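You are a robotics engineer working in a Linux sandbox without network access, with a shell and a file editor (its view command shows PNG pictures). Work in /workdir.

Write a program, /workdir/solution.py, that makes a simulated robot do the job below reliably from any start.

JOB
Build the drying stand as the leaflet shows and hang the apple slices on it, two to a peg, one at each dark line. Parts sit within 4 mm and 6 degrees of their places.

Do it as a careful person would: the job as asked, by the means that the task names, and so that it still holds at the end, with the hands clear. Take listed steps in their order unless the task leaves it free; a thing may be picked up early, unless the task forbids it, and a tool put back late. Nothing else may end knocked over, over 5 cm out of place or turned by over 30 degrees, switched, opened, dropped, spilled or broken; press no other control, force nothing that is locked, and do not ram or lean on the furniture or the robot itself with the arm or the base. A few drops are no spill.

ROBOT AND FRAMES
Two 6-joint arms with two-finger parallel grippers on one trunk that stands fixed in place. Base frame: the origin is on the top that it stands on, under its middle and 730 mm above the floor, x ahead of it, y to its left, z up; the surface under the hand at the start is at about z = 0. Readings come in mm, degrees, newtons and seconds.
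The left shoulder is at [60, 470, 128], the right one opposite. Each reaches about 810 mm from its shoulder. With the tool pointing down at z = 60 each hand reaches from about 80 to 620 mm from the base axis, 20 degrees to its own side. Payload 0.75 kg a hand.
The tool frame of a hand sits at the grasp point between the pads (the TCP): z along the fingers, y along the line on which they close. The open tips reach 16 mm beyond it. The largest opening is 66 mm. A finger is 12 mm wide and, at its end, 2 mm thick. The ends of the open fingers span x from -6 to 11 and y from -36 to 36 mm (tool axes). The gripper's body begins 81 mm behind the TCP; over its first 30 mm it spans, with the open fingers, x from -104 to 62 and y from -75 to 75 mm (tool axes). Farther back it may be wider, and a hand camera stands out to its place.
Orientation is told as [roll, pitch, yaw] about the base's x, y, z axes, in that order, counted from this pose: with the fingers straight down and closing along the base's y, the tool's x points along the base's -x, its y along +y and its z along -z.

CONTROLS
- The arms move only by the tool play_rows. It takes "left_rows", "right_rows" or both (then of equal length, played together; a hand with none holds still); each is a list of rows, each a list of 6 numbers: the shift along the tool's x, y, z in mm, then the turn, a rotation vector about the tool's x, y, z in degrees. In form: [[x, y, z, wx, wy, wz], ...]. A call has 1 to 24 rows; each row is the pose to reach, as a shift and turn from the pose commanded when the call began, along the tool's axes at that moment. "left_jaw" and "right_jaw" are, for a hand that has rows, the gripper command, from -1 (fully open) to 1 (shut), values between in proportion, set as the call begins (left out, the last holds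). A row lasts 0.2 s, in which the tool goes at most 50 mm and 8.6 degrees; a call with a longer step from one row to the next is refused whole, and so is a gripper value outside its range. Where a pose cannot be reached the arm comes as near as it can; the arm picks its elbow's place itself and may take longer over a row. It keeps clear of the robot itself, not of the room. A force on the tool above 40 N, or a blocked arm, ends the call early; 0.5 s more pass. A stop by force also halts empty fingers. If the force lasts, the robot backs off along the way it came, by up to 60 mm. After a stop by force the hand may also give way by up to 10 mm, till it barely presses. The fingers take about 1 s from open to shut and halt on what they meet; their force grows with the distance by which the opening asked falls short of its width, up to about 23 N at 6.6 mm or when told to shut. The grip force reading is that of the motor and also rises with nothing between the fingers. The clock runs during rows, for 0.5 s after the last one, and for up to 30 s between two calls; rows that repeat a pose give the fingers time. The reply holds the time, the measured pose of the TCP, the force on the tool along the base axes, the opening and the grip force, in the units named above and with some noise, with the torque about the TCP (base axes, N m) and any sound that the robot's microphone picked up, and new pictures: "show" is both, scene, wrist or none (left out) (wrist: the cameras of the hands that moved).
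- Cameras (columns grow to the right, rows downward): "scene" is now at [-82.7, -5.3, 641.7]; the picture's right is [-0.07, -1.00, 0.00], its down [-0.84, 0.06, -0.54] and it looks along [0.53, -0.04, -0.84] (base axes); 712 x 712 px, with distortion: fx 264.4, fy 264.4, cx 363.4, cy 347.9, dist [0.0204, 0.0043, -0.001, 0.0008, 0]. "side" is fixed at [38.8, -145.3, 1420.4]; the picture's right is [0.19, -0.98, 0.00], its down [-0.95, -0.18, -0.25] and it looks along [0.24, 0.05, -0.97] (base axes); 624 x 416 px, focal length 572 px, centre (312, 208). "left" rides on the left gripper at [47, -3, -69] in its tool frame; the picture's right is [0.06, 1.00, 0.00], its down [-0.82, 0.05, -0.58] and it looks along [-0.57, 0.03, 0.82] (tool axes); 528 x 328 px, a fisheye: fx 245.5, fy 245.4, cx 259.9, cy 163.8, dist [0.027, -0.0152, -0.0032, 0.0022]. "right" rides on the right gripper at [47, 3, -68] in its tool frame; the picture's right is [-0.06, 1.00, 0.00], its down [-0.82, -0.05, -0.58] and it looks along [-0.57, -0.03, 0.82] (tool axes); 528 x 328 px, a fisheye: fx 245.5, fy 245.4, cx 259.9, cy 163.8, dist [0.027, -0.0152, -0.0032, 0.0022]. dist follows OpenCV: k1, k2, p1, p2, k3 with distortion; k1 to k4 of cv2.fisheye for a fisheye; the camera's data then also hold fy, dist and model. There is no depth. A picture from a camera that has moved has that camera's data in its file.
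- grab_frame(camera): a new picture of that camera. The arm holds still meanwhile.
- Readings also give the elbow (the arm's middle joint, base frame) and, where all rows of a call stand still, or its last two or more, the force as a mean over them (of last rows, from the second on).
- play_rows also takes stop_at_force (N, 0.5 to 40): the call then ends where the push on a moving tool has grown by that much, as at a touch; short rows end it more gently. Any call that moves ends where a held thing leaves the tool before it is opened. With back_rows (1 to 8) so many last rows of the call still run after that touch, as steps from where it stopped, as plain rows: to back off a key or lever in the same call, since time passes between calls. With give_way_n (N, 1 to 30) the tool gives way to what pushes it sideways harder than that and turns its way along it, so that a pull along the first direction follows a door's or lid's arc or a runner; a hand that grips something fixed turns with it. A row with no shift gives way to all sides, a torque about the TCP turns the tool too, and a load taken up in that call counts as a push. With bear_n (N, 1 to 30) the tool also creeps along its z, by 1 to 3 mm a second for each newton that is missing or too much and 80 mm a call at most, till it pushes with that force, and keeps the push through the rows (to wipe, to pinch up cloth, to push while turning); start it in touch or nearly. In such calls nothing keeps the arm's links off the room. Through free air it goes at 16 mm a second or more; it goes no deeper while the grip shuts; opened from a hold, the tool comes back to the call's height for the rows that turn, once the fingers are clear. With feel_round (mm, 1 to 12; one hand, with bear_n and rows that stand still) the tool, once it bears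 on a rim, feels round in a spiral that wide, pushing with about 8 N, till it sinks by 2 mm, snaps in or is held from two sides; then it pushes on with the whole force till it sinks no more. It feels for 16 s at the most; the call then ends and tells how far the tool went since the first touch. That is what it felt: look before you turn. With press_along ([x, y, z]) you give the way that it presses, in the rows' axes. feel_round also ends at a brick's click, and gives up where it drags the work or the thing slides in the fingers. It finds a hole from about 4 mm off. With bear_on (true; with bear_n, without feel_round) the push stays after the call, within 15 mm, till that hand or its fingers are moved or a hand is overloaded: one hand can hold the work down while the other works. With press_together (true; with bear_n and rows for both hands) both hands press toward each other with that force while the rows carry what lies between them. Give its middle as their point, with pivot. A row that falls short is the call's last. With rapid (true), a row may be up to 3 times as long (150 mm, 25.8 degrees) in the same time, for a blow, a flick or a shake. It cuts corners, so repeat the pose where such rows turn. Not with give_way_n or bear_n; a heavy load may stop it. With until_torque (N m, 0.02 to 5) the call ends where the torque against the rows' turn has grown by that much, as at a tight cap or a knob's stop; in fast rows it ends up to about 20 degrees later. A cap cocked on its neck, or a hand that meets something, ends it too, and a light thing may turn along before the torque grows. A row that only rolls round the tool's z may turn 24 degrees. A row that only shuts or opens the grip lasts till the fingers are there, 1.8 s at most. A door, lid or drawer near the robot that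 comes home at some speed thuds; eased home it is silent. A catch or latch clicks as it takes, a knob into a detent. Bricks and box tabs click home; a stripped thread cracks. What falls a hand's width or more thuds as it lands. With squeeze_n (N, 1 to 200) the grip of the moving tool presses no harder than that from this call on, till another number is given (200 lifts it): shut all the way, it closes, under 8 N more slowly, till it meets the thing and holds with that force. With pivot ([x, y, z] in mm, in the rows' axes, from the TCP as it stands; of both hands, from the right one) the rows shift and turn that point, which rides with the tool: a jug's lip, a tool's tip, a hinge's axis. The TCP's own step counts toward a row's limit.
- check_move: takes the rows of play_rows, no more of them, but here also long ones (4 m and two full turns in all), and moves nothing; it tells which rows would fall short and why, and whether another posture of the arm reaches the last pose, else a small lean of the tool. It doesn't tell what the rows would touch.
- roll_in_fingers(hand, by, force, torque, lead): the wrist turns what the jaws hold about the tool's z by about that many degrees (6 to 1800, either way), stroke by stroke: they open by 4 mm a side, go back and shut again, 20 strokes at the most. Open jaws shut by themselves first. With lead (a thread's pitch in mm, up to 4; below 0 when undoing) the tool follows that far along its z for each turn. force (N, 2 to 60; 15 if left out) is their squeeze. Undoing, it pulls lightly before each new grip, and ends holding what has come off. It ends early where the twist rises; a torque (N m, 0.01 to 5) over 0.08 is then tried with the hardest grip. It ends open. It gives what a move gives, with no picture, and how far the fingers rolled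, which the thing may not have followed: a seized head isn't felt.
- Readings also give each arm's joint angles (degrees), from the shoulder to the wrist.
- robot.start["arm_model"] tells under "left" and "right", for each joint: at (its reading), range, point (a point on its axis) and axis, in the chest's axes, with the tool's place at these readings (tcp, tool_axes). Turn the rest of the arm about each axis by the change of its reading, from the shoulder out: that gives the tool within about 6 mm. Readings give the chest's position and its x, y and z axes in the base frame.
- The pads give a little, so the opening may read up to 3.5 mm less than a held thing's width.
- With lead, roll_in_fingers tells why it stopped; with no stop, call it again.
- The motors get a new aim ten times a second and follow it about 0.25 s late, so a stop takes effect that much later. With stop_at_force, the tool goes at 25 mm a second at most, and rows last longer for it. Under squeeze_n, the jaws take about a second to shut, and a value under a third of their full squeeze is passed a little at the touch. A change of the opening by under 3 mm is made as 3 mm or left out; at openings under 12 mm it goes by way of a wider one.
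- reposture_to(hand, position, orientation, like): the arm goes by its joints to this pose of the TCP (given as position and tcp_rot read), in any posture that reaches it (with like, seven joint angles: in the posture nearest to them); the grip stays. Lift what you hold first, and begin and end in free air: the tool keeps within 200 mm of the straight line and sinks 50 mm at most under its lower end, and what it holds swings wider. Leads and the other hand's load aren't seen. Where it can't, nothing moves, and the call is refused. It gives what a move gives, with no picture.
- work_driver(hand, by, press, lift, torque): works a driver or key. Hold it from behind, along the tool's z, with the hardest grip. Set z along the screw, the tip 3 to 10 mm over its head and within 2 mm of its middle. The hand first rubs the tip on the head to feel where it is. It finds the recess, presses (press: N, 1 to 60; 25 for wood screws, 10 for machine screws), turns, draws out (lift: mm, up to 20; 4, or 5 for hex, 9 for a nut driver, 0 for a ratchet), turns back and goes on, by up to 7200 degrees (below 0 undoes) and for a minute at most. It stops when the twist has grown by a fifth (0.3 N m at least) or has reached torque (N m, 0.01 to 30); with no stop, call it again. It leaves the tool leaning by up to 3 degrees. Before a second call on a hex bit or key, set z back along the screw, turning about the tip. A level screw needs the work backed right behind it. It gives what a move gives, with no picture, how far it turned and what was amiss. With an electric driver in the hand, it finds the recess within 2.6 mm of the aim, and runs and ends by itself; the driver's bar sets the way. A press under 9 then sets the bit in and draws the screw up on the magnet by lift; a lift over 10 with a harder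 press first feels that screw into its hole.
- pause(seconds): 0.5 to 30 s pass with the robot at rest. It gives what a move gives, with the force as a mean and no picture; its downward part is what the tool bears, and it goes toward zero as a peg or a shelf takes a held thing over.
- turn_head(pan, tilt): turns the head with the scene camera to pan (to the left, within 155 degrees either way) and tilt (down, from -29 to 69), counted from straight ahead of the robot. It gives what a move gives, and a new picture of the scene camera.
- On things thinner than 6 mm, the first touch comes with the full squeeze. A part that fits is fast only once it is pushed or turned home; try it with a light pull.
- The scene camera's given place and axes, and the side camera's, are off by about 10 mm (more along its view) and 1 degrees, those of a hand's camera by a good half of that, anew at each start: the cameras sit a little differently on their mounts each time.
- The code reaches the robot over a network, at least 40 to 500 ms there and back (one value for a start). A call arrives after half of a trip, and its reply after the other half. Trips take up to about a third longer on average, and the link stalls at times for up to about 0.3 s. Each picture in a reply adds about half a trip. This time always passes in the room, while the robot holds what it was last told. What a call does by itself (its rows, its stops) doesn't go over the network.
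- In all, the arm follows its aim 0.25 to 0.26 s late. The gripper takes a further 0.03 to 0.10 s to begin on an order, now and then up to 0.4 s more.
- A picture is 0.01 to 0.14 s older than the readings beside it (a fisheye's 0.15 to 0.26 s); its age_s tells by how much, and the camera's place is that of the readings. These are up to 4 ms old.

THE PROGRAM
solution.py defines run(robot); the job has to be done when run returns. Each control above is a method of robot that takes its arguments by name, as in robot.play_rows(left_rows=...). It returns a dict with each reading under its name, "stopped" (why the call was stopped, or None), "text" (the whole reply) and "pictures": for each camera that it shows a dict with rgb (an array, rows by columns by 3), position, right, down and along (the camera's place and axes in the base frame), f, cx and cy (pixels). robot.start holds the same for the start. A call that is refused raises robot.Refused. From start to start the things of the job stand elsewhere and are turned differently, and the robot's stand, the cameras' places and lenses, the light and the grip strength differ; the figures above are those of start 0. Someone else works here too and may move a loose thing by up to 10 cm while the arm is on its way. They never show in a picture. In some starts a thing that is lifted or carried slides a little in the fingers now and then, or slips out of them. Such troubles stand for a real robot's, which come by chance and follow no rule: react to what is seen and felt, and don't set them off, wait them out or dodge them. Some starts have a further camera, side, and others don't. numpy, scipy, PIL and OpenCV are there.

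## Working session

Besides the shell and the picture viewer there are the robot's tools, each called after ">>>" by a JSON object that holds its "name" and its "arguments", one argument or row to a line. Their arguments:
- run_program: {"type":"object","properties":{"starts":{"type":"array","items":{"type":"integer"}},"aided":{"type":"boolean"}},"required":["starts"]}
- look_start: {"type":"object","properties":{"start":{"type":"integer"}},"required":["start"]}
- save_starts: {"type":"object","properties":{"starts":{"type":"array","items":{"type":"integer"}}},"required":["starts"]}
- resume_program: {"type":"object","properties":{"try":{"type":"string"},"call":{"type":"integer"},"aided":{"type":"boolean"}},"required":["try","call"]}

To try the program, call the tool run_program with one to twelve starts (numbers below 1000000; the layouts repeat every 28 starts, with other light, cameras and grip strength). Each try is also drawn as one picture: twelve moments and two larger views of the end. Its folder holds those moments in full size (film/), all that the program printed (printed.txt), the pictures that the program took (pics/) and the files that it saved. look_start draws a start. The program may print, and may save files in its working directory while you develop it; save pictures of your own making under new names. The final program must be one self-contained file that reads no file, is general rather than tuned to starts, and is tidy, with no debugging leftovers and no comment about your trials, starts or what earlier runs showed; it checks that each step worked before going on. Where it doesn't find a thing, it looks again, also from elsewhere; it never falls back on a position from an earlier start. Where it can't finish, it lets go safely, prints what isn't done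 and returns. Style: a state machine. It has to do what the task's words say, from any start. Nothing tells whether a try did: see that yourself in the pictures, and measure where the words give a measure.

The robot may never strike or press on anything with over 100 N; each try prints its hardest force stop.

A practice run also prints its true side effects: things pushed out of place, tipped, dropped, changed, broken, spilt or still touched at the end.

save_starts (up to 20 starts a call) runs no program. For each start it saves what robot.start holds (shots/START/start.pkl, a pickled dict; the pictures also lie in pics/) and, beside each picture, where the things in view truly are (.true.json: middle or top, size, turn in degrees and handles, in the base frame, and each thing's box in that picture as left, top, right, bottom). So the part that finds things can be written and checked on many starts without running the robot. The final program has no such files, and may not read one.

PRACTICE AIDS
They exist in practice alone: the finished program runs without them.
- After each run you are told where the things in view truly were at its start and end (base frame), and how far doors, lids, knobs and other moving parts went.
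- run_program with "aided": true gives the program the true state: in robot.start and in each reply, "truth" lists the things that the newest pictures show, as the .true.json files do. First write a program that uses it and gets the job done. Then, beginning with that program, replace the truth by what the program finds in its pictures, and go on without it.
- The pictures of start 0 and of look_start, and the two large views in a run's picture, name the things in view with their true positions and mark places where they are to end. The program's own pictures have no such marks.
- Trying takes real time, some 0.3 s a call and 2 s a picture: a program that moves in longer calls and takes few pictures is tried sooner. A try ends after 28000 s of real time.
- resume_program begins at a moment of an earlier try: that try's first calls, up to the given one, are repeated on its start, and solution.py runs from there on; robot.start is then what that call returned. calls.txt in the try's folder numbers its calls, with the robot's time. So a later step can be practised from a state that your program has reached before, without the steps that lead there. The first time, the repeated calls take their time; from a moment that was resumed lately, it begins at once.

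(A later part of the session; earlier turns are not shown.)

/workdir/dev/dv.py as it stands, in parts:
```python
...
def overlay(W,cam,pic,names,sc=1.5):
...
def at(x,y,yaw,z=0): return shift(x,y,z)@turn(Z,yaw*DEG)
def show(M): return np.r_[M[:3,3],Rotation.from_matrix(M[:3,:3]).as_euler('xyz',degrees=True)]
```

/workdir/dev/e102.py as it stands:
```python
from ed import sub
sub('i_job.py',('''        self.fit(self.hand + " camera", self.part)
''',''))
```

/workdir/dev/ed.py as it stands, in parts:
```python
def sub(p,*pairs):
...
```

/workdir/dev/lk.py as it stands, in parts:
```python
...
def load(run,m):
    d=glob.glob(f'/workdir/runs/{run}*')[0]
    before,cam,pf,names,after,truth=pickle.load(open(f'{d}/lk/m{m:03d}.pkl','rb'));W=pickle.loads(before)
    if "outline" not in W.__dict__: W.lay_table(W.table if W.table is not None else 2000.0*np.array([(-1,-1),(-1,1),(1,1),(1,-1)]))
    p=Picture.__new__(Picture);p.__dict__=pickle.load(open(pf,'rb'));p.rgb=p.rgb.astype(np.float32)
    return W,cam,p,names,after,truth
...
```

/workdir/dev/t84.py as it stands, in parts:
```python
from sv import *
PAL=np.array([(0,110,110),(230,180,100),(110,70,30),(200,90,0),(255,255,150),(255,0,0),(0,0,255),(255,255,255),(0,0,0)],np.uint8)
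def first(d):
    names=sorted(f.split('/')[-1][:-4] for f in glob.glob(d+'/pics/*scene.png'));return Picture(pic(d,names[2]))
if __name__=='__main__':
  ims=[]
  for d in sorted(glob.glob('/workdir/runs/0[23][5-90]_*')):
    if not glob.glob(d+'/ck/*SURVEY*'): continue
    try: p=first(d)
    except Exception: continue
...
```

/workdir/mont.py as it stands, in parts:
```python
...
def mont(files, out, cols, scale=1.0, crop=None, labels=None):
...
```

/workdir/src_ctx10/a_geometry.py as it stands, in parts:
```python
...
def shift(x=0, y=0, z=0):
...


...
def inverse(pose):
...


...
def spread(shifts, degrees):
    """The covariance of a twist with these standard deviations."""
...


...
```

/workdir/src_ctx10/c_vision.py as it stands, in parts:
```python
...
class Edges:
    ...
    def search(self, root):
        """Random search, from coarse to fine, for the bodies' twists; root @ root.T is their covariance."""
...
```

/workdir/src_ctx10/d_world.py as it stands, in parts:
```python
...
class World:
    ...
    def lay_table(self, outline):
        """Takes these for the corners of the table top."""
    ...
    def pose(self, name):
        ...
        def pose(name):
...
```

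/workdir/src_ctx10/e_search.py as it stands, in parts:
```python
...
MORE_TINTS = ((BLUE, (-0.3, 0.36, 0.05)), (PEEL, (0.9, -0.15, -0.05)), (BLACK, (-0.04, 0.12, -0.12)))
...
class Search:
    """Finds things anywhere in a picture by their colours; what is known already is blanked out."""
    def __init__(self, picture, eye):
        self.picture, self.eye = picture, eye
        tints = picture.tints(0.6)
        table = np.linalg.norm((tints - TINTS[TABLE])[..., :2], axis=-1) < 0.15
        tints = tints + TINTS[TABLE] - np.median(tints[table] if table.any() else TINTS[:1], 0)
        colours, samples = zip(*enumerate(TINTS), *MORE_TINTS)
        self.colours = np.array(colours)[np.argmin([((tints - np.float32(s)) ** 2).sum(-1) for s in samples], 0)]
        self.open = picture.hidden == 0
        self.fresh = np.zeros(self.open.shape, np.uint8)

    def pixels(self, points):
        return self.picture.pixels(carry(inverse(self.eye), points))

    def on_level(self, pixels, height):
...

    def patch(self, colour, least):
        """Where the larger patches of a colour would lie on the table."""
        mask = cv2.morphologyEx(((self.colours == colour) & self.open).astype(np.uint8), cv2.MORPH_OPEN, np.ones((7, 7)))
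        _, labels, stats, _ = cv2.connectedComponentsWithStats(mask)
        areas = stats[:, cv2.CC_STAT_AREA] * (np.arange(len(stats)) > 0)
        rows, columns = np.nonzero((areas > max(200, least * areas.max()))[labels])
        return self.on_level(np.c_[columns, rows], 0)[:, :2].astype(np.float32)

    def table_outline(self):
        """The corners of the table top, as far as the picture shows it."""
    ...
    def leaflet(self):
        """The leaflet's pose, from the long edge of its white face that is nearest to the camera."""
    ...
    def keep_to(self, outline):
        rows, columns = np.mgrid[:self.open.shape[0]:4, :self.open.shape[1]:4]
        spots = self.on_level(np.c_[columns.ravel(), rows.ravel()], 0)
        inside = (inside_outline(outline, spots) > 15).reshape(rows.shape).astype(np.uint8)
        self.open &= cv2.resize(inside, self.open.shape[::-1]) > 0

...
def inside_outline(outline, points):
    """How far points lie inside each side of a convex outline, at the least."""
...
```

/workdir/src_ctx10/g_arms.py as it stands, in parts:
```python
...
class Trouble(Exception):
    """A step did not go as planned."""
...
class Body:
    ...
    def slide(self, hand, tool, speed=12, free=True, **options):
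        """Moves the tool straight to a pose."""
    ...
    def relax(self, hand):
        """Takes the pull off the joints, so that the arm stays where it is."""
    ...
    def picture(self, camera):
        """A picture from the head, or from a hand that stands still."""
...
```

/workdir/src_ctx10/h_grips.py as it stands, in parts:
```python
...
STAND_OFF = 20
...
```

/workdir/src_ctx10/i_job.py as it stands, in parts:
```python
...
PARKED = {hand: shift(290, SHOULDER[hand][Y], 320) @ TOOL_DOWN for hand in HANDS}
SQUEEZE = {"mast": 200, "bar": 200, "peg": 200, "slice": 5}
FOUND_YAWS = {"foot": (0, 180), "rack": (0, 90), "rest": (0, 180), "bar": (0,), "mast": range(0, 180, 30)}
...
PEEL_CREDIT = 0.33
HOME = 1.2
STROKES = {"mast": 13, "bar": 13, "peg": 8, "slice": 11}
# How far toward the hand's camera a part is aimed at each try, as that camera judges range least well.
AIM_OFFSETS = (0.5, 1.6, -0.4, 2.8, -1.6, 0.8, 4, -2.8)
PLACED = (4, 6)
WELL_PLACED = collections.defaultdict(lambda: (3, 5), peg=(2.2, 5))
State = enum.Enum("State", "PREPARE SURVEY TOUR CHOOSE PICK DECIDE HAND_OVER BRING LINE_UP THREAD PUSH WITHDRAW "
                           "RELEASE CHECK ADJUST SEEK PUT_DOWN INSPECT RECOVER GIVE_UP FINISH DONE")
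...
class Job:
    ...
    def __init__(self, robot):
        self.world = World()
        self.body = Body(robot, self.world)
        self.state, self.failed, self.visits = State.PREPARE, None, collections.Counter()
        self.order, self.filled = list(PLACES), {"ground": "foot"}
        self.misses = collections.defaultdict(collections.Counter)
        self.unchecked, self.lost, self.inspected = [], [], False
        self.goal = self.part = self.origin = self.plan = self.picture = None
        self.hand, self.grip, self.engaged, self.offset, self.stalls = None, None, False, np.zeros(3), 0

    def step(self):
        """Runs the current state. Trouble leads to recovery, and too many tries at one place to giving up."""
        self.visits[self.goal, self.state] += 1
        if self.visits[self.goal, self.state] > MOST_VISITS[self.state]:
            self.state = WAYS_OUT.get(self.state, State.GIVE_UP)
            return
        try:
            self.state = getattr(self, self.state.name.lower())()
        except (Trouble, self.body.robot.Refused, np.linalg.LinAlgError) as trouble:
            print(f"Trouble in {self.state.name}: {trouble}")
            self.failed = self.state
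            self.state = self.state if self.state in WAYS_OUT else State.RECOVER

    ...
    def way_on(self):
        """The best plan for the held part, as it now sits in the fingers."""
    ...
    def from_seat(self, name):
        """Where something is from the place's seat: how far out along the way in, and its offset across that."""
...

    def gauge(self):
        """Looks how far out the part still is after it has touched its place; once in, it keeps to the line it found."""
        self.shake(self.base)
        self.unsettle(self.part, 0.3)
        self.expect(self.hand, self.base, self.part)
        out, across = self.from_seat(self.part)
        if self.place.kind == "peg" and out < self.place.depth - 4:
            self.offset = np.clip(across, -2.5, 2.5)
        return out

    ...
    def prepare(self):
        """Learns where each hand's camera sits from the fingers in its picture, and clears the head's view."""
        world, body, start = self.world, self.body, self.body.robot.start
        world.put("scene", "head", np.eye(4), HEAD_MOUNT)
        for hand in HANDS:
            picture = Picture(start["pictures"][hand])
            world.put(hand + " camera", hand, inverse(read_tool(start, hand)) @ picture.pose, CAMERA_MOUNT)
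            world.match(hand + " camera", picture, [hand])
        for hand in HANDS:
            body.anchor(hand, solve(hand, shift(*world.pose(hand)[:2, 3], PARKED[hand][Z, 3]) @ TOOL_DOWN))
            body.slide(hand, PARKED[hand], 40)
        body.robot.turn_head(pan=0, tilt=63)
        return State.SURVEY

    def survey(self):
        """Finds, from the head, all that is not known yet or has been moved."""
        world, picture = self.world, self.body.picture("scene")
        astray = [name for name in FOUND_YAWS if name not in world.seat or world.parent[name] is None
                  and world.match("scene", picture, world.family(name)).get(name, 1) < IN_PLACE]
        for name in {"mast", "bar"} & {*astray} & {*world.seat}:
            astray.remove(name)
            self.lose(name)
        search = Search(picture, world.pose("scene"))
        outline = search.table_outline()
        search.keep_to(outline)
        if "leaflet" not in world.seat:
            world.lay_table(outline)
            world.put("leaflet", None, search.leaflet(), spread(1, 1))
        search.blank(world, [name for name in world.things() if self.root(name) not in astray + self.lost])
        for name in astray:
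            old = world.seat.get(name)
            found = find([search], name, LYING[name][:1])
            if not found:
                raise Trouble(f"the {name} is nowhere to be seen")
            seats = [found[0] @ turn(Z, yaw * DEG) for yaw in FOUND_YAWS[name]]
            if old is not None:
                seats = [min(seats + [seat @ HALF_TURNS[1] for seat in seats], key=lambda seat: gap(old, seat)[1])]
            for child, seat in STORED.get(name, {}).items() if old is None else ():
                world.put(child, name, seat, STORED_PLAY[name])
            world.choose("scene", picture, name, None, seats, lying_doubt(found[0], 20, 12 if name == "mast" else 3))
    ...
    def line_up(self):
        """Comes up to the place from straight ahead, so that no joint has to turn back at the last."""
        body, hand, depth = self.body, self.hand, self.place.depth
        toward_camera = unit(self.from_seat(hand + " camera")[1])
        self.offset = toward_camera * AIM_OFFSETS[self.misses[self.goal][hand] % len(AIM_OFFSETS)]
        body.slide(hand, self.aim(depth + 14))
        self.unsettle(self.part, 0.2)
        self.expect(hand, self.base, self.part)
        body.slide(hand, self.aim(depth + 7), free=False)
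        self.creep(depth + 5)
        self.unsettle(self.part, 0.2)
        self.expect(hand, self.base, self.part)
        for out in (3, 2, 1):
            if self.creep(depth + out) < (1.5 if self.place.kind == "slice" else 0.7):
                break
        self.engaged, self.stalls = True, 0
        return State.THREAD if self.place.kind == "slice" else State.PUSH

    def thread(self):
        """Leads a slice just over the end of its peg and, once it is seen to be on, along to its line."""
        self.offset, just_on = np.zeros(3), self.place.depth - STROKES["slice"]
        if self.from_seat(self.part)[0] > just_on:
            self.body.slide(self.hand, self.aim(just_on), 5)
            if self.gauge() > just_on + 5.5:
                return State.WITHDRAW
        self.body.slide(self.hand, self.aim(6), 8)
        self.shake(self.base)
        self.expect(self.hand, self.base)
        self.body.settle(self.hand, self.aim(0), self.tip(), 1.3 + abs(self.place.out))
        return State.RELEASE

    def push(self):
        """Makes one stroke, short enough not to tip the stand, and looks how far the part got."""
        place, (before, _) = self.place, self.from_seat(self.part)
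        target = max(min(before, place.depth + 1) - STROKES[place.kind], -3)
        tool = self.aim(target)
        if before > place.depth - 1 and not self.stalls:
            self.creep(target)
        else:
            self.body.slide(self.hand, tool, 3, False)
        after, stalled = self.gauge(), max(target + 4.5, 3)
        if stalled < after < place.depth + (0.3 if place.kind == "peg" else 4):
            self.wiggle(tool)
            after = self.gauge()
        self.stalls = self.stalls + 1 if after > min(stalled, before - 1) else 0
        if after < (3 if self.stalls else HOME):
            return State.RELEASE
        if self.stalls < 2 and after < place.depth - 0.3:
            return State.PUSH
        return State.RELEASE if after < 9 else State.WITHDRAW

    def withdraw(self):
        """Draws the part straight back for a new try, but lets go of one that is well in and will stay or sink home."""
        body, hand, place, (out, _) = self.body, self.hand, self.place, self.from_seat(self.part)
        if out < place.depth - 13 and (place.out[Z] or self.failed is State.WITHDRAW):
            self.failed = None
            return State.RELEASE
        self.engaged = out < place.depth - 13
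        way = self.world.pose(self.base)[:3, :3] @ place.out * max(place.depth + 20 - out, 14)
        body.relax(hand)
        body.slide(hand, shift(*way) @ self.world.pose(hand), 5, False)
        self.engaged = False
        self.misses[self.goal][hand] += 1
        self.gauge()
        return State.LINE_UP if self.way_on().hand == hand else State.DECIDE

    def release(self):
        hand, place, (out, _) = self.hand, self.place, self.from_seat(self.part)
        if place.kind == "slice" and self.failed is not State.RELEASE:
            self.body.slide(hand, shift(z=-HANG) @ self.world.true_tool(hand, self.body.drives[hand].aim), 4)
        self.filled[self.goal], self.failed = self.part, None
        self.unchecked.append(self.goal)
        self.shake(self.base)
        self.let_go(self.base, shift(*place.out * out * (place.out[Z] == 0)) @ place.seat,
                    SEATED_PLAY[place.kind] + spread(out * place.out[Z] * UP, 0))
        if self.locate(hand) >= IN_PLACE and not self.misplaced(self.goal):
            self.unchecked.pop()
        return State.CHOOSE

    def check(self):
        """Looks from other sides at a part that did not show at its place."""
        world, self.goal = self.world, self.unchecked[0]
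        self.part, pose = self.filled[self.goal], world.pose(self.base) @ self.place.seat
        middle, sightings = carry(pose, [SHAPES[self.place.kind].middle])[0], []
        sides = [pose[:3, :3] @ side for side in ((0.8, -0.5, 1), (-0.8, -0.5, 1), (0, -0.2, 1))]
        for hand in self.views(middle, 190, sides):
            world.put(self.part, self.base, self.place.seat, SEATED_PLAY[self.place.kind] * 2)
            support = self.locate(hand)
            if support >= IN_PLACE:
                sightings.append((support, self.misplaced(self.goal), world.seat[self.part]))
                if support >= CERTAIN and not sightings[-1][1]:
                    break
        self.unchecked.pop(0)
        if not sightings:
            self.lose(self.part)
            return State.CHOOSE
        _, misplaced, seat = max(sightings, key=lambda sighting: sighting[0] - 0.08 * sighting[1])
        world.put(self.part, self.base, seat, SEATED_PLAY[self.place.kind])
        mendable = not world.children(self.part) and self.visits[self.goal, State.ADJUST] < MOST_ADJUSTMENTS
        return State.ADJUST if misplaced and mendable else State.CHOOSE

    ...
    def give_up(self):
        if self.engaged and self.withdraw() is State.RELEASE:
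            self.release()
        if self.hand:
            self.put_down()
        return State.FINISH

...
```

```bash
cd /workdir/dev; cat > e1.py <<'EOF'
from ed import sub
sub('e_search.py',
(('        self.picture, self.eye = picture, eye\n','    def pixels(self, points):'),
'''        self.picture, self.eye, self.open = picture, eye, picture.hidden == 0
        tints = picture.tints(0.6) + TINTS[TABLE] - self.table_tint()
        colours, samples = zip(*enumerate(TINTS), *MORE_TINTS)
        self.colours = np.array(colours)[np.argmin([((tints - np.float32(s)) ** 2).sum(-1) for s in samples], 0)]
        self.fresh = np.zeros(self.open.shape, np.uint8)

'''),
('''    def patch(self, colour, least):''',
'''    def spots(self):
        """Where the rays of every fourth row and column meet the table's level."""
        rows, columns = np.mgrid[:self.open.shape[0]:4, :self.open.shape[1]:4]
        return self.on_level(np.c_[columns.ravel(), rows.ravel()], 0)[:, :2].reshape(*rows.shape, 2)

    def table_tint(self):
        """The tint that the table has in this picture, judged from the part right before the robot."""
        near = (abs(self.spots() - (300, 0)) < (300, 500)).all(-1) & self.open[::4, ::4]
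        tints, usual = self.picture.tints(0.6)[::4, ::4][near], TINTS[TABLE]
        for bound in (0.5, 0.3, 0.15, 0.15):
            alike = np.linalg.norm((tints - usual)[:, :2], axis=1) < bound
            usual = np.median(tints[alike], 0) if alike.any() else usual
        return usual

    def patch(self, colour, least):'''),
(('        rows, columns = np.mgrid[:self.open.shape[0]:4, :self.open.shape[1]:4]\n        spots = self.on_level(np.c_[columns.ravel(), rows.ravel()], 0)\n        inside','        self.open &= cv2.resize'),
'''        inside = (inside_outline(outline, self.spots()) > 15).astype(np.uint8)
'''))
EOF
PYTHONPATH=. python e1.py; cat > t86.py <<'EOF'
from t84 import *
import pickle
np.set_printoptions(precision=2,suppress=True,linewidth=200)
rows=[]
for d in sorted(glob.glob('/workdir/runs/0[23][1-90]_*')):
    if not glob.glob(d+'/ck/*SURVEY*'): continue
    try: p=first(d)
    except Exception: continue
    t=p.tints(0.6);table=np.linalg.norm((t-TINTS[TABLE])[...,:2],axis=-1)<0.15
    s=Search(p,p.pose);o=s.table_outline();s.keep_to(o);l=s.leaflet()
    print(d[-12:],'old',np.median(t[table],0),'new',s.table_tint(),np.sort(o,0)[[0,3]].ravel().round(),None if l is None else show(l))
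EOF
python t86.py
```

```text
s/020_start0 old [-0.3   0.    0.03] new [-0.31 -0.    0.02] [-110. -789.  816.  636.] [638.15 230.03   0.     0.     0.   -90.78]
s/020_start1 old [-0.31 -0.01 -0.01] new [-0.31 -0.02 -0.03] [ -58. -850.  810.  541.] [680.85 193.5    0.     0.     0.   -88.66]
/020_start12 old [-0.27 -0.01 -0.01] new [-0.28 -0.02 -0.06] [-214. -882.  700.  549.] [563.43 112.24   0.     0.     0.   -86.16]
s/020_start4 old [-0.25 -0.04 -0.04] new [-0.26 -0.05 -0.07] [-164. -802.  730.  610.] [574.19 232.18   0.     0.     0.   -83.02]
s/021_start0 old [-0.3   0.    0.03] new [-0.31 -0.    0.02] [-112. -790.  820.  636.] [638.33 228.4    0.     0.     0.   -91.37]
s/021_start1 old [-0.31 -0.01 -0.01] new [-0.31 -0.02 -0.02] [ -59. -851.  811.  542.] [677.33 193.     0.     0.     0.   -89.22]
/021_start16 old [-0.27 -0.01 -0.  ] new [-0.28 -0.02 -0.06] [-260. -620.  629.  793.] [490.16 405.79   0.     0.     0.   -97.76]
s/021_start4 old [-0.25 -0.04 -0.04] new [-0.26 -0.05 -0.07] [-164. -802.  729.  610.] [574.5  232.73   0.     0.     0.   -83.34]
/022_start56 old [-0.29 -0.02 -0.01] new [-0.29 -0.03 -0.02] [-108. -778.  732.  563.] [583.76 214.75   0.     0.     0.   -88.94]
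/022_start58 old [-0.31  0.   -0.03] new [-0.33 -0.01 -0.07] [-231. -801.  728.  669.] [561.08 253.46   0.     0.     0.   -96.42]
/022_start59 old [-0.26 -0.03  0.04] new [-0.27 -0.03  0.01] [-148. -799.  723.  590.] [584.   232.16   0.     0.     0.   -91.82]
/022_start60 old [-0.3  -0.    0.04] new [-0.31 -0.01  0.02] [-171. -850.  762.  615.] [596.58 218.76   0.     0.     0.   -83.6 ]
/022_start61 old [-0.29 -0.   -0.  ] new [-0.3  -0.01 -0.02] [-152. -780.  741.  628.] [596.67 163.57   0.     0.     0.   -88.21]
/022_start62 old [-0.25 -0.03  0.  ] new [-0.25 -0.03 -0.01] [ -54. -825.  812.  551.] [677.19  30.66   0.     0.     0.   -97.44]
/022_start63 old [-0.28 -0.03 -0.01] new [-0.29 -0.04 -0.02] [-105. -820.  835.  638.] [669.07 189.52   0.     0.     0.   -95.46]
/022_start64 old [-0.33  0.01 -0.06] new [-0.34  0.01 -0.07] [ -59. -927.  873.  522.] [714.23 155.67   0.     0.     0.   -92.68]
/025_start58 old [-0.31  0.   -0.03] new [-0.33 -0.01 -0.07] [-231. -801.  728.  669.] [563.22 254.11   0.     0.     0.   -95.98]
/025_start61 old [-0.29 -0.   -0.  ] new [-0.3  -0.01 -0.02] [-152. -780.  741.  628.] [598.8  163.59   0.     0.     0.   -87.83]
/027_start65 old [-0.28 -0.03  0.  ] new [-0.28 -0.04 -0.01] [ -57. -894.  857.  541.] [702.45 159.96   0.     0.     0.   -90.84]
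/027_start66 old [-0.29 -0.03  0.02] new [-0.29 -0.03  0.01] [ -75. -816.  782.  558.] [640.55 145.9    0.     0.     0.   -94.31]
/027_start67 old [-0.29 -0.02  0.  ] new [-0.3  -0.02 -0.03] [-206. -870.  737.  589.] [573.28 137.29   0.     0.     0.   -92.03]
/027_start68 old [-0.26 -0.    0.01] new [-0.27 -0.02 -0.05] [-219. -841.  654.  540.] [537.27 110.55   0.     0.     0.   -87.17]
/027_start69 old [-0.26 -0.03 -0.03] new [-0.26 -0.03 -0.05] [-104. -860.  810.  575.] [638.45  67.67   0.     0.     0.   -88.96]
/027_start70 old [-0.31  0.01 -0.02] new [-0.32  0.   -0.03] [-106. -844.  831.  589.] [697.51 173.58   0.     0.     0.   -93.73]
/027_start71 old [-0.29  0.02 -0.  ] new [-0.29  0.02 -0.01] [ -55. -806.  863.  610.] [703.29 212.87   0.     0.     0.   -91.2 ]
/027_start72 old [-0.29 -0.    0.  ] new [-0.31 -0.01 -0.06] [-287. -663.  629.  780.] [484.91 385.4    0.     0.     0.   -97.91]
/028_start73 old [-0.29 -0.02 -0.02] new [-0.3  -0.03 -0.05] [-186. -864.  734.  580.] [581.73 113.68   0.     0.     0.   -90.39]
/028_start74 old [-0.27 -0.01  0.05] new [-0.27 -0.01  0.04] [ -64. -850.  821.  537.] [695.8   75.06   0.     0.     0.   -92.32]
/028_start75 old [-0.3  -0.   -0.02] new [-0.3  -0.01 -0.03] [-103. -837.  826.  615.] [669.38 218.86   0.     0.     0.   -96.35]
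/028_start76 old [-0.25 -0.04 -0.05] new [-0.25 -0.04 -0.06] [-108. -793.  790.  612.] [664.11 141.77   0.     0.     0.   -91.94]
/028_start77 old [-0.26 -0.02  0.02] new [-0.26 -0.02  0.01] [ -51. -835.  842.  565.] [697.26 158.41   0.     0.     0.   -98.29]
/028_start78 old [-0.28 -0.02 -0.05] new [-0.28 -0.02 -0.05] [ -45. -824.  821.  545.] [671.81 167.83   0.     0.     0.   -87.45]
/028_start79 old [-0.33 -0.02  0.01] new [-0.33 -0.02 -0.  ] [ -49. -840.  822.  538.] [699.51  34.48   0.     0.     0.   -87.57]
/028_start80 old [-0.27 -0.03 -0.02] new [-0.28 -0.04 -0.05] [-195. -809.  701.  614.] [528.66 188.45   0.     0.     0.   -85.  ]
/028_start81 old [-0.29 -0.03  0.03] new [-0.29 -0.03  0.03] [ -56. -887.  859.  560.] [691.25 205.61   0.     0.     0.   -97.87]
/028_start82 old [-0.31  0.01  0.  ] new [-0.31  0.01 -0.  ] [ -27. -866.  871.  547.] [725.31 152.68   0.     0.     0.   -95.44]
/028_start83 old [-0.3  -0.01 -0.01] new [-0.31 -0.02 -0.06] [-207. -790.  727.  668.] [570.8  203.03   0.     0.     0.   -84.34]
/029_start76 old [-0.25 -0.04 -0.05] new [-0.25 -0.04 -0.06] [-108. -793.  790.  612.] [664.11 141.77   0.     0.     0.   -91.94]
/029_start78 old [-0.28 -0.02 -0.05] new [-0.28 -0.02 -0.05] [ -46. -824.  823.  546.] [670.52 170.22   0.     0.     0.   -87.89]
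/029_start82 old [-0.31  0.01  0.  ] new [-0.31  0.01 -0.  ] [ -27. -866.  871.  547.] [725.31 152.68   0.     0.     0.   -95.44]
/029_start83 old [-0.3  -0.01 -0.01] new [-0.31 -0.02 -0.06] [-207. -790.  727.  668.] [570.8  203.03   0.     0.     0.   -84.34]
/029_start84 old [-0.32 -0.02 -0.06] new [-0.33 -0.03 -0.07] [-106. -830.  807.  601.] [630.5  221.65   0.     0.     0.   -87.86]
/029_start85 old [-0.29 -0.02  0.02] new [-0.3  -0.02  0.  ] [ -54. -849.  818.  544.] [691.61 192.91   0.     0.     0.   -89.67]
/029_start86 old [-0.27 -0.02 -0.05] new [-0.28 -0.03 -0.1 ] [-231. -805.  665.  608.] [512.5  249.79   0.     0.     0.   -93.09]
/029_start87 old [-0.29 -0.   -0.02] new [-0.3  -0.01 -0.04] [-157. -788.  735.  607.] [575.45 249.82   0.     0.     0.   -91.47]
030_start112 old [-0.14  0.01  0.26] new [-0.43  0.06 -0.02] [ -99. -809.  809.  615.] [630.34 238.34   0.     0.     0.   -88.06]
/030_start88 old [-0.3  0.   0. ] new [-0.3  -0.   -0.02] [-152. -811.  741.  588.] [571.27 233.94   0.     0.     0.   -82.11]
/030_start89 old [-0.29  0.    0.  ] new [-0.3  -0.   -0.02] [-164. -829.  747.  600.] [595.04 133.     0.     0.     0.   -88.93]
/030_start90 old [-0.35  0.03 -0.02] new [-0.38  0.03 -0.02] [ -66. -806.  794.  557.] [665.8   34.97   0.     0.     0.   -98.04]
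/030_start91 old [-0.29 -0.02 -0.  ] new [-0.3  -0.02 -0.02] [-111. -784.  789.  617.] [635.51 198.08   0.     0.     0.   -95.83]
/030_start92 old [-0.25 -0.03 -0.01] new [-0.26 -0.03 -0.03] [ -69. -844.  808.  557.] [678.98 193.97   0.     0.     0.   -92.53]
/030_start93 old [-0.29 -0.01  0.02] new [-0.29 -0.01  0.01] [ -61. -865.  827.  550.] [682.82 173.35   0.     0.     0.   -90.92]
/030_start94 old [-0.27 -0.04  0.01] new [-0.27 -0.04  0.  ] [ -78. -842.  854.  615.] [676.8  170.19   0.     0.     0.   -91.94]
/030_start95 old [-0.26 -0.03  0.03] new [-0.27 -0.04 -0.02] [-199. -783.  679.  595.] [545.74 154.02   0.     0.     0.   -92.79]
/030_start96 old [-0.32 -0.   -0.04] new [-0.34 -0.01 -0.07] [-182. -823.  701.  557.] [571.35 132.47   0.     0.     0.   -86.1 ]
/030_start97 old [-0.3  -0.02 -0.01] new [-0.31 -0.02 -0.03] [-113. -849.  792.  577.] [623.63  77.95   0.     0.     0.   -89.47]
/030_start98 old [-0.31  0.    0.01] new [-0.31  0.    0.01] [ -44. -819.  833.  561.] [710.91 183.92   0.     0.     0.   -92.55]
```

```bash
cd /workdir/dev; cat > e2.py <<'EOF'
from ed import sub
sub('i_job.py',
('''        if "leaflet" not in world.seat:
            world.lay_table(outline)
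            world.put("leaflet", None, search.leaflet(), spread(1, 1))
''','''        if "leaflet" not in world.seat:
            leaflet = search.leaflet()
            if leaflet is None:
                raise Trouble("the leaflet is nowhere to be seen")
            world.lay_table(outline)
            world.put("leaflet", None, leaflet, spread(1, 1))
'''),
('''        body.robot.turn_head(pan=0, tilt=63)
        return State.SURVEY
''','''        return State.SURVEY
'''),
('''        """Finds, from the head, all that is not known yet or has been moved."""
        world, picture = self.world, self.body.picture("scene")
''','''        """Finds, from the head, all that is not known yet or has been moved; after a failure it looks another way."""
        self.head_turns += self.failed is State.SURVEY
        self.body.turn_head(*HEAD_TURNS[self.head_turns % len(HEAD_TURNS)])
        world, picture, self.failed = self.world, self.body.picture("scene"), None
'''),
('''        self.unchecked, self.lost, self.inspected = [], [], False
''','''        self.unchecked, self.lost, self.inspected, self.head_turns = [], [], False, 0
'''),
('''HOME = 1.2
''','''HOME = 1.2
HEAD_TURNS = ((0, 63), (-15, 55), (15, 55), (0, 48))
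'''),
('np.linalg.LinAlgError) as trouble','ValueError, cv2.error) as trouble'))
EOF
grep -n "failed" ../src/i_job.py; grep -n "head" ../src/*.py | head -40; python - <<'EOF'
import numpy as np
print(issubclass(np.linalg.LinAlgError,ValueError))
EOF
```

```text
54:        self.state, self.failed, self.visits = State.PREPARE, None, collections.Counter()
71:            self.failed = self.state
485:        if out < place.depth - 13 and (place.out[Z] or self.failed is State.WITHDRAW):
486:            self.failed = None
499:        if place.kind == "slice" and self.failed is not State.RELEASE:
501:        self.filled[self.goal], self.failed = self.part, None
570:            return State.RELEASE if self.failed is State.RELEASE else State.WITHDRAW
571:        self.misses[self.goal][self.hand] += self.failed in (State.BRING, State.LINE_UP)
../src/b_shapes.py:114:        ahead = (sight * along[curved]).sum(1)
../src/b_shapes.py:115:        sight -= ahead[:, None] * along[curved]
../src/b_shapes.py:116:        cosine = (abs(radius) + slope * ahead) / (np.linalg.norm(sight, axis=1) + 1e-9)
../src/c_vision.py:86:    ahead, half = np.arctan2(-eye[X], -eye[Z]), np.arcsin(min(SLICE_RADIUS / np.linalg.norm(eye), 0.9))
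../src/c_vision.py:87:    rim = eye + SLICE_RADIUS / np.tan(half) * turn(Y, ahead + np.outer((-1, 1), half + beyond))[..., None, :3, Z]
../src/c_vision.py:97:    return eye + SLICE_RADIUS / np.sin(half + (first + second) / 2) * turn(Y, ahead + (second - first) / 2)[:3, Z]
../src/d_world.py:18:        self.head, self.joints, self.opening = np.eye(4), {}, {}
../src/d_world.py:95:        if name in (None, "head"):
../src/d_world.py:96:            return self.head if name else np.eye(4)
../src/g_arms.py:147:        """A picture from the head, or from a hand that stands still."""
../src/g_arms.py:150:            self.world.head = picture.pose
../src/i_job.py:298:        """Learns where each hand's camera sits from the fingers in its picture, and clears the head's view."""
../src/i_job.py:300:        world.put("scene", "head", np.eye(4), HEAD_MOUNT)
../src/i_job.py:308:        body.robot.turn_head(pan=0, tilt=63)
../src/i_job.py:312:        """Finds, from the head, all that is not known yet or has been moved."""
../src/i_job.py:432:        """Comes up to the place from straight ahead, so that no joint has to turn back at the last."""
../src/i_job.py:590:        """Looks from three sides for a lost part: where it was last, then wherever the head sees its like."""
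True
```

```bash
cd /workdir/dev; cat > e2.py <<'EOF'
from ed import sub
sub('i_job.py',
('''        if "leaflet" not in world.seat:
            world.lay_table(outline)
            world.put("leaflet", None, search.leaflet(), spread(1, 1))
''','''        if "leaflet" not in world.seat:
            leaflet = search.leaflet()
            if leaflet is None:
                raise Trouble("the leaflet is nowhere to be seen")
            world.lay_table(outline)
            world.put("leaflet", None, leaflet, spread(1, 1))
'''),
('body.robot.turn_head(pan=0, tilt=63)','body.robot.turn_head(**GAZES[0])'),
('''SQUEEZE = {''','''GAZES = [dict(pan=pan, tilt=tilt) for pan, tilt in ((0, 63), (-18, 57), (18, 57), (0, 50))]
SQUEEZE = {'''),
('np.linalg.LinAlgError) as trouble','ValueError, cv2.error) as trouble'),
('''STROKES = {"mast": 13, "bar": 13, "peg": 8, "slice": 11}
''','''STROKES = {"mast": 13, "bar": 13, "peg": 8, "slice": 11}
# A part that is in by CAUGHT may be stuck. One that is well in will stay or sink home, and is never pulled at.
CAUGHT, WELL_IN = 3, {"mast": 13, "bar": 13, "peg": 9, "slice": np.inf}
'''),
('''        self.hand, self.grip, self.engaged, self.offset, self.stalls = None, None, False, np.zeros(3), 0
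''','''        self.hand, self.grip, self.offset = None, None, np.zeros(3)
        self.engaged, self.seen_in, self.stalls = False, 0, 0
'''),
('''    def gauge(self):
''','''    def engage(self, out):
        """Notes that the part meets its place, so far out, and returns the state that brings it home."""
        self.engaged, self.seen_in, self.stalls = True, self.place.depth - out, 0
        return State.THREAD if self.place.kind == "slice" else State.PUSH

    def gauge(self):
'''),
('''        if self.place.kind == "peg" and out < self.place.depth - 4:
''','''        self.seen_in = self.place.depth - out
        if self.place.kind == "peg" and self.seen_in > 4:
'''),
('''        self.engaged, self.stalls = True, 0
        return State.THREAD if self.place.kind == "slice" else State.PUSH

    def thread''','''        return self.engage(depth)

    def thread'''),
('return State.RELEASE if after < 9 else State.WITHDRAW','return State.WITHDRAW'),
(('    def withdraw(self):','    def release(self):'),
'''    def withdraw(self):
        """Draws the part straight back for a new try, but lets go of one that is well in or that doesn't come free."""
        world, body, hand, place = self.world, self.body, self.hand, self.place
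        if self.seen_in > (CAUGHT if self.failed is State.WITHDRAW else WELL_IN[place.kind]):
            return State.RELEASE
        self.engaged, self.failed = self.seen_in > CAUGHT, None
        way = world.pose(self.base)[:3, :3] @ place.out
        body.relax(hand)
        body.slide(hand, shift(*way * max(place.depth + 8 - self.from_seat(self.part)[0], 8)) @ world.pose(hand), 5, False)
        self.engaged &= place.kind == "peg"
        self.misses[self.goal][hand] += 1
        out = self.gauge()
        if self.seen_in > CAUGHT:
            return self.engage(out)
        self.engaged = False
        body.slide(hand, shift(*way * max(place.depth + STAND_OFF - out, 5)) @ world.pose(hand))
        return State.LINE_UP if self.way_on().hand == hand else State.DECIDE

'''),
('''        self.unchecked.pop(0)
        if not sightings:
''','''        if not sightings and self.failed is not State.CHECK:
            raise Trouble(f"the {self.part} doesn't show at its place")
        self.unchecked.pop(0)
        if not sightings:
'''),
('''        self.engaged, self.stalls = True, 0
        self.gauge()
        return State.THREAD if self.place.kind == "slice" else State.PUSH
''','''        state = self.engage(self.from_seat(self.part)[0])
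        self.gauge()
        return state
'''),
('''        self.misses[self.goal][self.hand] += self.failed in (State.BRING, State.LINE_UP)
''','''        if self.failed in (State.SURVEY, State.SEEK):
            body.robot.turn_head(**GAZES[self.visits[self.goal, State.RECOVER] % len(GAZES)])
        self.misses[self.goal][self.hand] += self.failed in (State.BRING, State.LINE_UP)
'''),
('''        if self.engaged and self.withdraw() is State.RELEASE:
            self.release()
''','''        if self.engaged and self.failed is not State.GIVE_UP:
            self.withdraw()
        if self.engaged:
            self.release()
'''))
EOF
PYTHONPATH=. python e2.py; python t85.py; cat dry.py
```

```text
025_start58 r h132 side0 lean-15 0.97(0) 0.93(0) 0.93(0) 0.94(0) 0.93(1) 0.94(0) 0.91(0) [23, 11, 0]
025_start61 r h131 side0 lean-30 0.95(2) 0.95(2) 0.95(2) 0.96(2) 0.96(3) 0.98(3) 0.98(3) [23, 12, 0]
027_start65 r h126 side0 lean75 0.98(2) 0.82(2) 0.80(2) 0.85(2) 0.80(2) 0.85(1) 0.92(1) [22, 10, -2]
027_start66 r h97 side1 lean75 0.63(1) 0.63(1) 0.62(1) 0.61(1) 0.68(1) 0.80(1) 0.83(3) [25, 15, 9, 4, 4]
027_start67 r h131 side0 lean-30 0.99(1) 0.95(3) 0.94(2) 0.95(3) 0.94(1) 0.94(1) 0.97(1) [21, 5, -1]
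027_start68 r h132 side0 lean-0 0.95(1) 0.92(1) 0.91(2) 0.90(2) 0.90(2) 0.89(2) 0.88(2) [16, 2, -1]
027_start69 l h126 side0 lean75 0.95(0) 0.96(0) 0.96(0) 0.94(0) 0.92(0) 0.90(1) 0.90(1) [23, 11, -1]
027_start70 r h97 side1 lean75 0.70(1) 0.69(1) 0.70(1) 0.84(1) 0.87(3) 0.91(2) 0.94(2) [30, 22, 13, 1]
027_start71 r h132 side0 lean-15 0.96(1) 0.95(1) 0.94(1) 0.93(1) 0.94(1) 0.94(1) 0.88(1) [23, 11, -1]
027_start72 l h131 side0 lean-30 0.94(1) 0.97(2) 0.97(2) 0.96(2) 0.95(1) 0.96(1) 0.95(2) [22, 21, 17, 8, 2, 5, 0]
028_start73 l h126 side0 lean75 0.95(2) 0.94(2) 0.94(2) 0.94(1) 0.92(2) 0.93(2) 0.93(2) [30, 27, 24, 17, 13, 9, 5, 3]
028_start74 r h131 side0 lean-30 0.99(1) 0.96(2) 0.97(2) 0.99(2) 0.99(2) 0.98(2) 0.98(2) [30, 16, 3, -1]
028_start75 r h126 side0 lean75 0.98(1) 0.97(1) 0.97(1) 0.97(1) 0.96(1) 0.96(1) 0.95(1) [31, 21, 11, 0]
028_start76 r h132 side0 lean-0 0.95(3) 0.85(3) 0.91(3) 0.91(3) 0.91(3) 0.89(3) 0.84(3) [20, 9, -1]
028_start77 r h131 side0 lean-30 0.98(2) 0.96(1) 0.85(2) 0.93(2) 0.91(2) 0.93(2) 0.94(2) [30, 23, 13, 1, -1]
028_start78 r h132 side0 lean-15 0.97(3) 0.94(3) 0.93(3) 0.95(3) 0.93(4) 0.95(32) 0.84(32) []
028_start79 r h132 side0 lean-0 0.93(1) 0.88(1) 0.78(1) 0.81(1) 0.84(2) 0.83(2) 0.85(2) [21, 7, -1]
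028_start80 r h132 side0 lean-15 0.97(1) 0.95(0) 0.93(1) 0.94(1) 0.96(3) 0.92(1) 0.88(1) [30, 22, 10, -1]
028_start81 r h131 side0 lean-30 0.96(3) 0.95(3) 0.96(3) 0.95(3) 0.96(4) 0.96(4) 0.94(5) [22, 5, -1]
028_start82 r h131 side0 lean-30 0.99(1) 0.98(1) 0.97(1) 0.97(1) 0.97(1) 0.95(1) 0.97(1) [17, 7]
028_start83 l h131 side0 lean-30 0.96(1) 0.93(1) 0.89(1) 0.92(0) 0.88(1) 0.90(1) 0.87(0) [19, 6, -1]
029_start76 r h132 side0 lean-0 0.95(3) 0.87(3) 0.87(3) 0.86(3) 0.84(3) 0.91(2) 0.84(2) [22, 10, -1]
029_start78 r h132 side0 lean-15 0.99(1) 0.94(1) 0.95(1) 0.95(1) 0.94(1) 0.94(0) 0.94(1) [23, 13, 2, 0]
029_start82 r h131 side0 lean-30 1.00(1) 0.98(1) 0.97(1) 0.98(1) 0.97(1) 0.97(2) 0.97(2) [23, 14, 3, -1]
029_start83 l h131 side0 lean-30 0.97(0) 0.93(0) 0.90(0) 0.93(0) 0.93(1) 0.88(1) 0.89(1) [20, 5, -1]
029_start84 r h132 side0 lean-15 0.92(1) 0.94(1) 0.92(1) 0.93(2) 0.94(1) 0.92(1) 0.94(3) [31, 24, 14, 3, -2]
029_start85 r h131 side0 lean-30 0.98(1) 0.93(1) 0.91(1) 0.93(1) 0.94(1) 0.97(1) 0.98(1) [24, 15, 13, 5, 3, 1, 2]
029_start86 r h132 side0 lean-15 0.97(1) 0.95(2) 0.94(2) 0.95(1) 0.97(1) 0.96(1) 0.95(1) [22, 9, -1]
029_start87 r h132 side0 lean-15 0.97(1) 0.95(1) 0.95(1) 0.96(1) 0.96(1) 0.95(1) 0.95(1) [23, 12, 2, 0]
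030_start88 l h97 side0 lean75 0.18(0) 0.81(2) 0.99(50) 0.99(50) 0.98(0) 0.97(1) 0.97(0) [22, 13, 9, 0]
030_start89 r h131 side0 lean-30 0.98(0) 0.96(1) 0.96(0) 0.96(0) 0.94(4) 0.95(1) 0.96(1) [30, 22, 10, -1]
030_start90 r h126 side0 lean75 0.94(1) 0.93(1) 0.94(1) 0.93(1) 0.87(1) 0.93(1) 0.94(2) [23, 14, 2, -2]
030_start91 r h132 side0 lean-0 0.97(1) 0.88(1) 0.88(1) 0.89(1) 0.84(1) 0.85(1) 0.83(1) [17, 5, -2]
030_start92 r h132 side0 lean-15 0.98(0) 0.95(1) 0.96(1) 0.96(0) 0.96(1) 0.96(0) 0.94(1) [23, 13, 4, 1]
030_start93 r h126 side0 lean75 0.97(1) 0.90(1) 0.90(1) 0.91(1) 0.92(1) 0.92(2) 0.89(2) [30, 23, 11, -1]
030_start94 r h97 side1 lean75 0.73(1) 0.94(4) 0.93(4) 0.88(7) 0.88(11) 0.90(10) 0.91(11) [30, 30, 30, 31, 58, 31, 31, 30]
030_start95 r h131 side0 lean-30 0.98(2) 0.95(2) 0.96(2) 0.96(2) 0.96(5) 0.95(1) 0.95(1) [30, 20, 9, -1]
030_start96 r h132 side0 lean-0 0.97(2) 0.78(4) 0.87(2) 0.87(2) 0.86(2) 0.86(2) 0.83(2) [22, 10, -1]
030_start97 l h126 side0 lean75 0.95(2) 0.95(2) 0.94(2) 0.94(2) 0.95(1) 0.94(0) 0.93(0) [31, 18, 6, -1]
030_start98 r h97 side1 lean75 0.77(1) 0.79(1) 0.76(1) 0.76(1) 0.81(1) 0.84(3) 0.84(5) [21, 12, 4, 1]
from dv import *
from h_grips import *
from lay import layout
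import os
def lay_world(n):
    f=f'/workdir/dev/cache{n}.pkl'
    if not os.path.exists(f):
        D=layout(n);s=pickle.load(open(f'/workdir/shots/{n}/start.pkl','rb'));p=Picture(s['pictures']['scene']);S=Search(p,p.pose);o=S.table_outline();S.keep_to(o)
        P={k:at(*D[v][0]['centre'][:2],D[v][0]['yaw'],15*(k=='bar')) for k,v in dict(foot='drying stand foot',mast='forked mast',bar='cross bar').items()}
        P['leaflet']=S.leaflet()
        for k in('foot','leaflet','mast','bar'): S.blank(SHAPES[kind_of(k)],P[k])
        for k,v,c in(('rest','peg rest','drying peg'),('rack','slice rack','cored apple slice')):
            if v in D: P[k]=at(*D[v][0]['centre'][:2],D[v][0]['yaw'])
            else:
                M=S.find(SHAPES[k],np.eye(4))[0][1];y=D[c][0]['yaw'] if c in D else None
                C=np.array([t['centre'] for t in D.get(c,[])]);P[k]=M
                a=min((show(M)[5]+q for q in((0,180,-180) if k=='rest' else range(-270,360,90))),key=lambda a:abs(a+90));P[k]=at(*M[:2,3],a)
        pickle.dump((P,np.sort(o[:,0])[2:].mean()),open(f,'wb'))
    P,wall=pickle.load(open(f,'rb'));W=World();W.wall=wall;W.lay_table(np.array([(-100,-700),(wall,-700),(wall,700),(-100,700.)]));C=spread(1,1)
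    for k,M in P.items(): W.put(k,None,M,C)
    for i,x in enumerate(REST_SLOTS): W.put(f'peg{i}','rest',shift(x,55,27.4),C)
    for i,(x,y) in enumerate(RACK_SLOTS): W.put(f'slice{i}','rack',shift(x,y,38),C)
    for h in HANDS: W.read_joints(h,solve(h,shift(300,SHOULDER[h][1],320)@TOOL_DOWN));W.opening[h]=66
    return W
if __name__=='__main__':
  for n in map(int,sys.argv[1:]) if sys.argv[1:] else range(28):
    W=lay_world(n);filled={'ground':'foot'};out=[];t=time.time()
    for i,k in enumerate(working_order(W.pose('foot'))):
            p=PLACES[k];names=[m for m in W.things() if kind_of(m)==p.kind and m not in filled.values()]
            names.sort(key=lambda m:np.linalg.norm(W.pose(m)[:3,3]-SHOULDER['right']))
            m=names[0];pl=plan_picking(W,m,p,W.pose(filled[p.on]),collections.Counter())
            pp=plan_putting(W,pl.hand,m,pl.grip,p,W.pose(filled[p.on]),collections.Counter())
            out.append('%s%s%s%.0f'%(pl.hand[0].upper(),'>'*(pp.hand!=pl.hand),'/'*(pp.slant!=0),pl.cost));W.put(m,filled[p.on],p.seat,spread(1,1));filled[k]=m
            if i%4==1: out.append('|')
    print('%2d'%n,show(W.pose('foot'))[[0,1,5]].round(),'%.0f'%W.wall,*out,'%.0fs'%(time.time()-t))
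```

```bash
cd /workdir/dev; cat > e3.py <<'EOF'
from ed import sub
sub('i_job.py',
('''        self.engaged, self.seen_in, self.stalls = True, self.place.depth - out, 0
''','''        self.engaged, self.seen_in, self.stalls, self.failed = True, self.place.depth - out, 0, None
'''))
EOF
PYTHONPATH=. python e3.py; python - <<'EOF'
import pickle
o=pickle.load(open('/tmp/heldmast.pkl','rb'))
for r in('030_start94','027_start66','027_start70','030_start98'): print(r,[(m,s[:4],v) for a,m,s,v in o if a==r][:14])
EOF
cat dv.py | head -60
```

```text
030_start94 [(67, 'PICK', 0.73), (71, 'BRIN', 0.94), (73, 'LINE', 0.93), (77, 'LINE', 0.88), (81, 'PUSH', 0.88), (85, 'PUSH', 0.9), (87, 'PUSH', 0.91), (89, 'PUSH', 0.93), (91, 'WITH', 0.93), (93, 'LINE', 0.93), (95, 'LINE', 0.9), (99, 'PUSH', 0.88), (101, 'PUSH', 0.86), (105, 'PUSH', 0.79)]
027_start66 [(62, 'PICK', 0.63), (66, 'BRIN', 0.63), (70, 'LINE', 0.62), (76, 'LINE', 0.61), (80, 'PUSH', 0.68), (86, 'PUSH', 0.8), (90, 'PUSH', 0.83), (92, 'PUSH', 0.84), (94, 'PUSH', 0.79), (98, 'PUSH', 0.78)]
027_start70 [(62, 'PICK', 0.7), (66, 'BRIN', 0.69), (70, 'LINE', 0.7), (74, 'LINE', 0.84), (76, 'PUSH', 0.87), (78, 'PUSH', 0.91), (80, 'PUSH', 0.94), (82, 'PUSH', 0.85)]
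030_start98 [(67, 'PICK', 0.77), (69, 'BRIN', 0.79), (71, 'LINE', 0.76), (73, 'LINE', 0.76), (75, 'PUSH', 0.81), (77, 'PUSH', 0.84), (79, 'PUSH', 0.84), (81, 'PUSH', 0.87)]
import sys,pickle,time;sys.path[:0]=['/workdir/src','/workdir']
from d_world import *
from mont import mont
np.set_printoptions(precision=2,suppress=True,linewidth=200)
def overlay(W,cam,pic,names,sc=1.5):
    im=(255*(pic.rgb[...,::-1]/255.)**.75).astype(np.uint8);im[pic.hidden>0]=im[pic.hidden>0]//2+np.array([50,0,50],np.uint8)
    im=cv2.resize(im,None,fx=sc,fy=sc,interpolation=cv2.INTER_CUBIC)
    if names:
        e=Edges(pic,W.bodies(cam,names),len(names))
        if len(e.body):
          off,st=e.measure(2)
          for p,o,s,c in zip(e.pixels,off,st,e.contrast):
            cv2.circle(im,tuple(((p+.5)*sc*16-8).astype(int)),int(8+sc*3),(0,255,0) if abs(o)<1.2 and s>10 else (0,0,255) if c>.1 else (255,128,0),-1,cv2.LINE_AA,4)
    return im
def tool(r,h): return frame(Rotation.from_euler('xyz',r[h+'_tcp_rot'],degrees=True).as_matrix(),r[h+'_position'])@TOOL_DOWN
def at(x,y,yaw,z=0): return shift(x,y,z)@turn(Z,yaw*DEG)
def show(M): return np.r_[M[:3,3],Rotation.from_matrix(M[:3,:3]).as_euler('xyz',degrees=True)]
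```

```bash
cd /workdir/dev; python - <<'EOF'
from lk import *
ims=[];lab=[]
for run,m in(('030_start94',67),('027_start66',62),('030_start98',67)):
    W,cam,p,names,after,_=load(run,m)
    W.parent,W.seat,W.error=after['p'],after['s'],after['e']
    ims.append(overlay(W,cam,p,['mast'],1.4));lab.append(run)
    p.hidden[:]=0;ims.append(overlay(W,cam,p,[],1.4));lab.append('raw')
    print(show(inverse(W.pose('mast'))@W.pose(cam)))
mont(ims,'/workdir/v/a.png',2,1,labels=lab)
EOF
```

```text
[  -5.9    68.62  159.04 -138.83    3.98  179.34]
[   0.05   69.5   163.67 -138.      4.22  179.14]
[  -4.57   73.34  168.78 -138.95    2.22  179.73]
```

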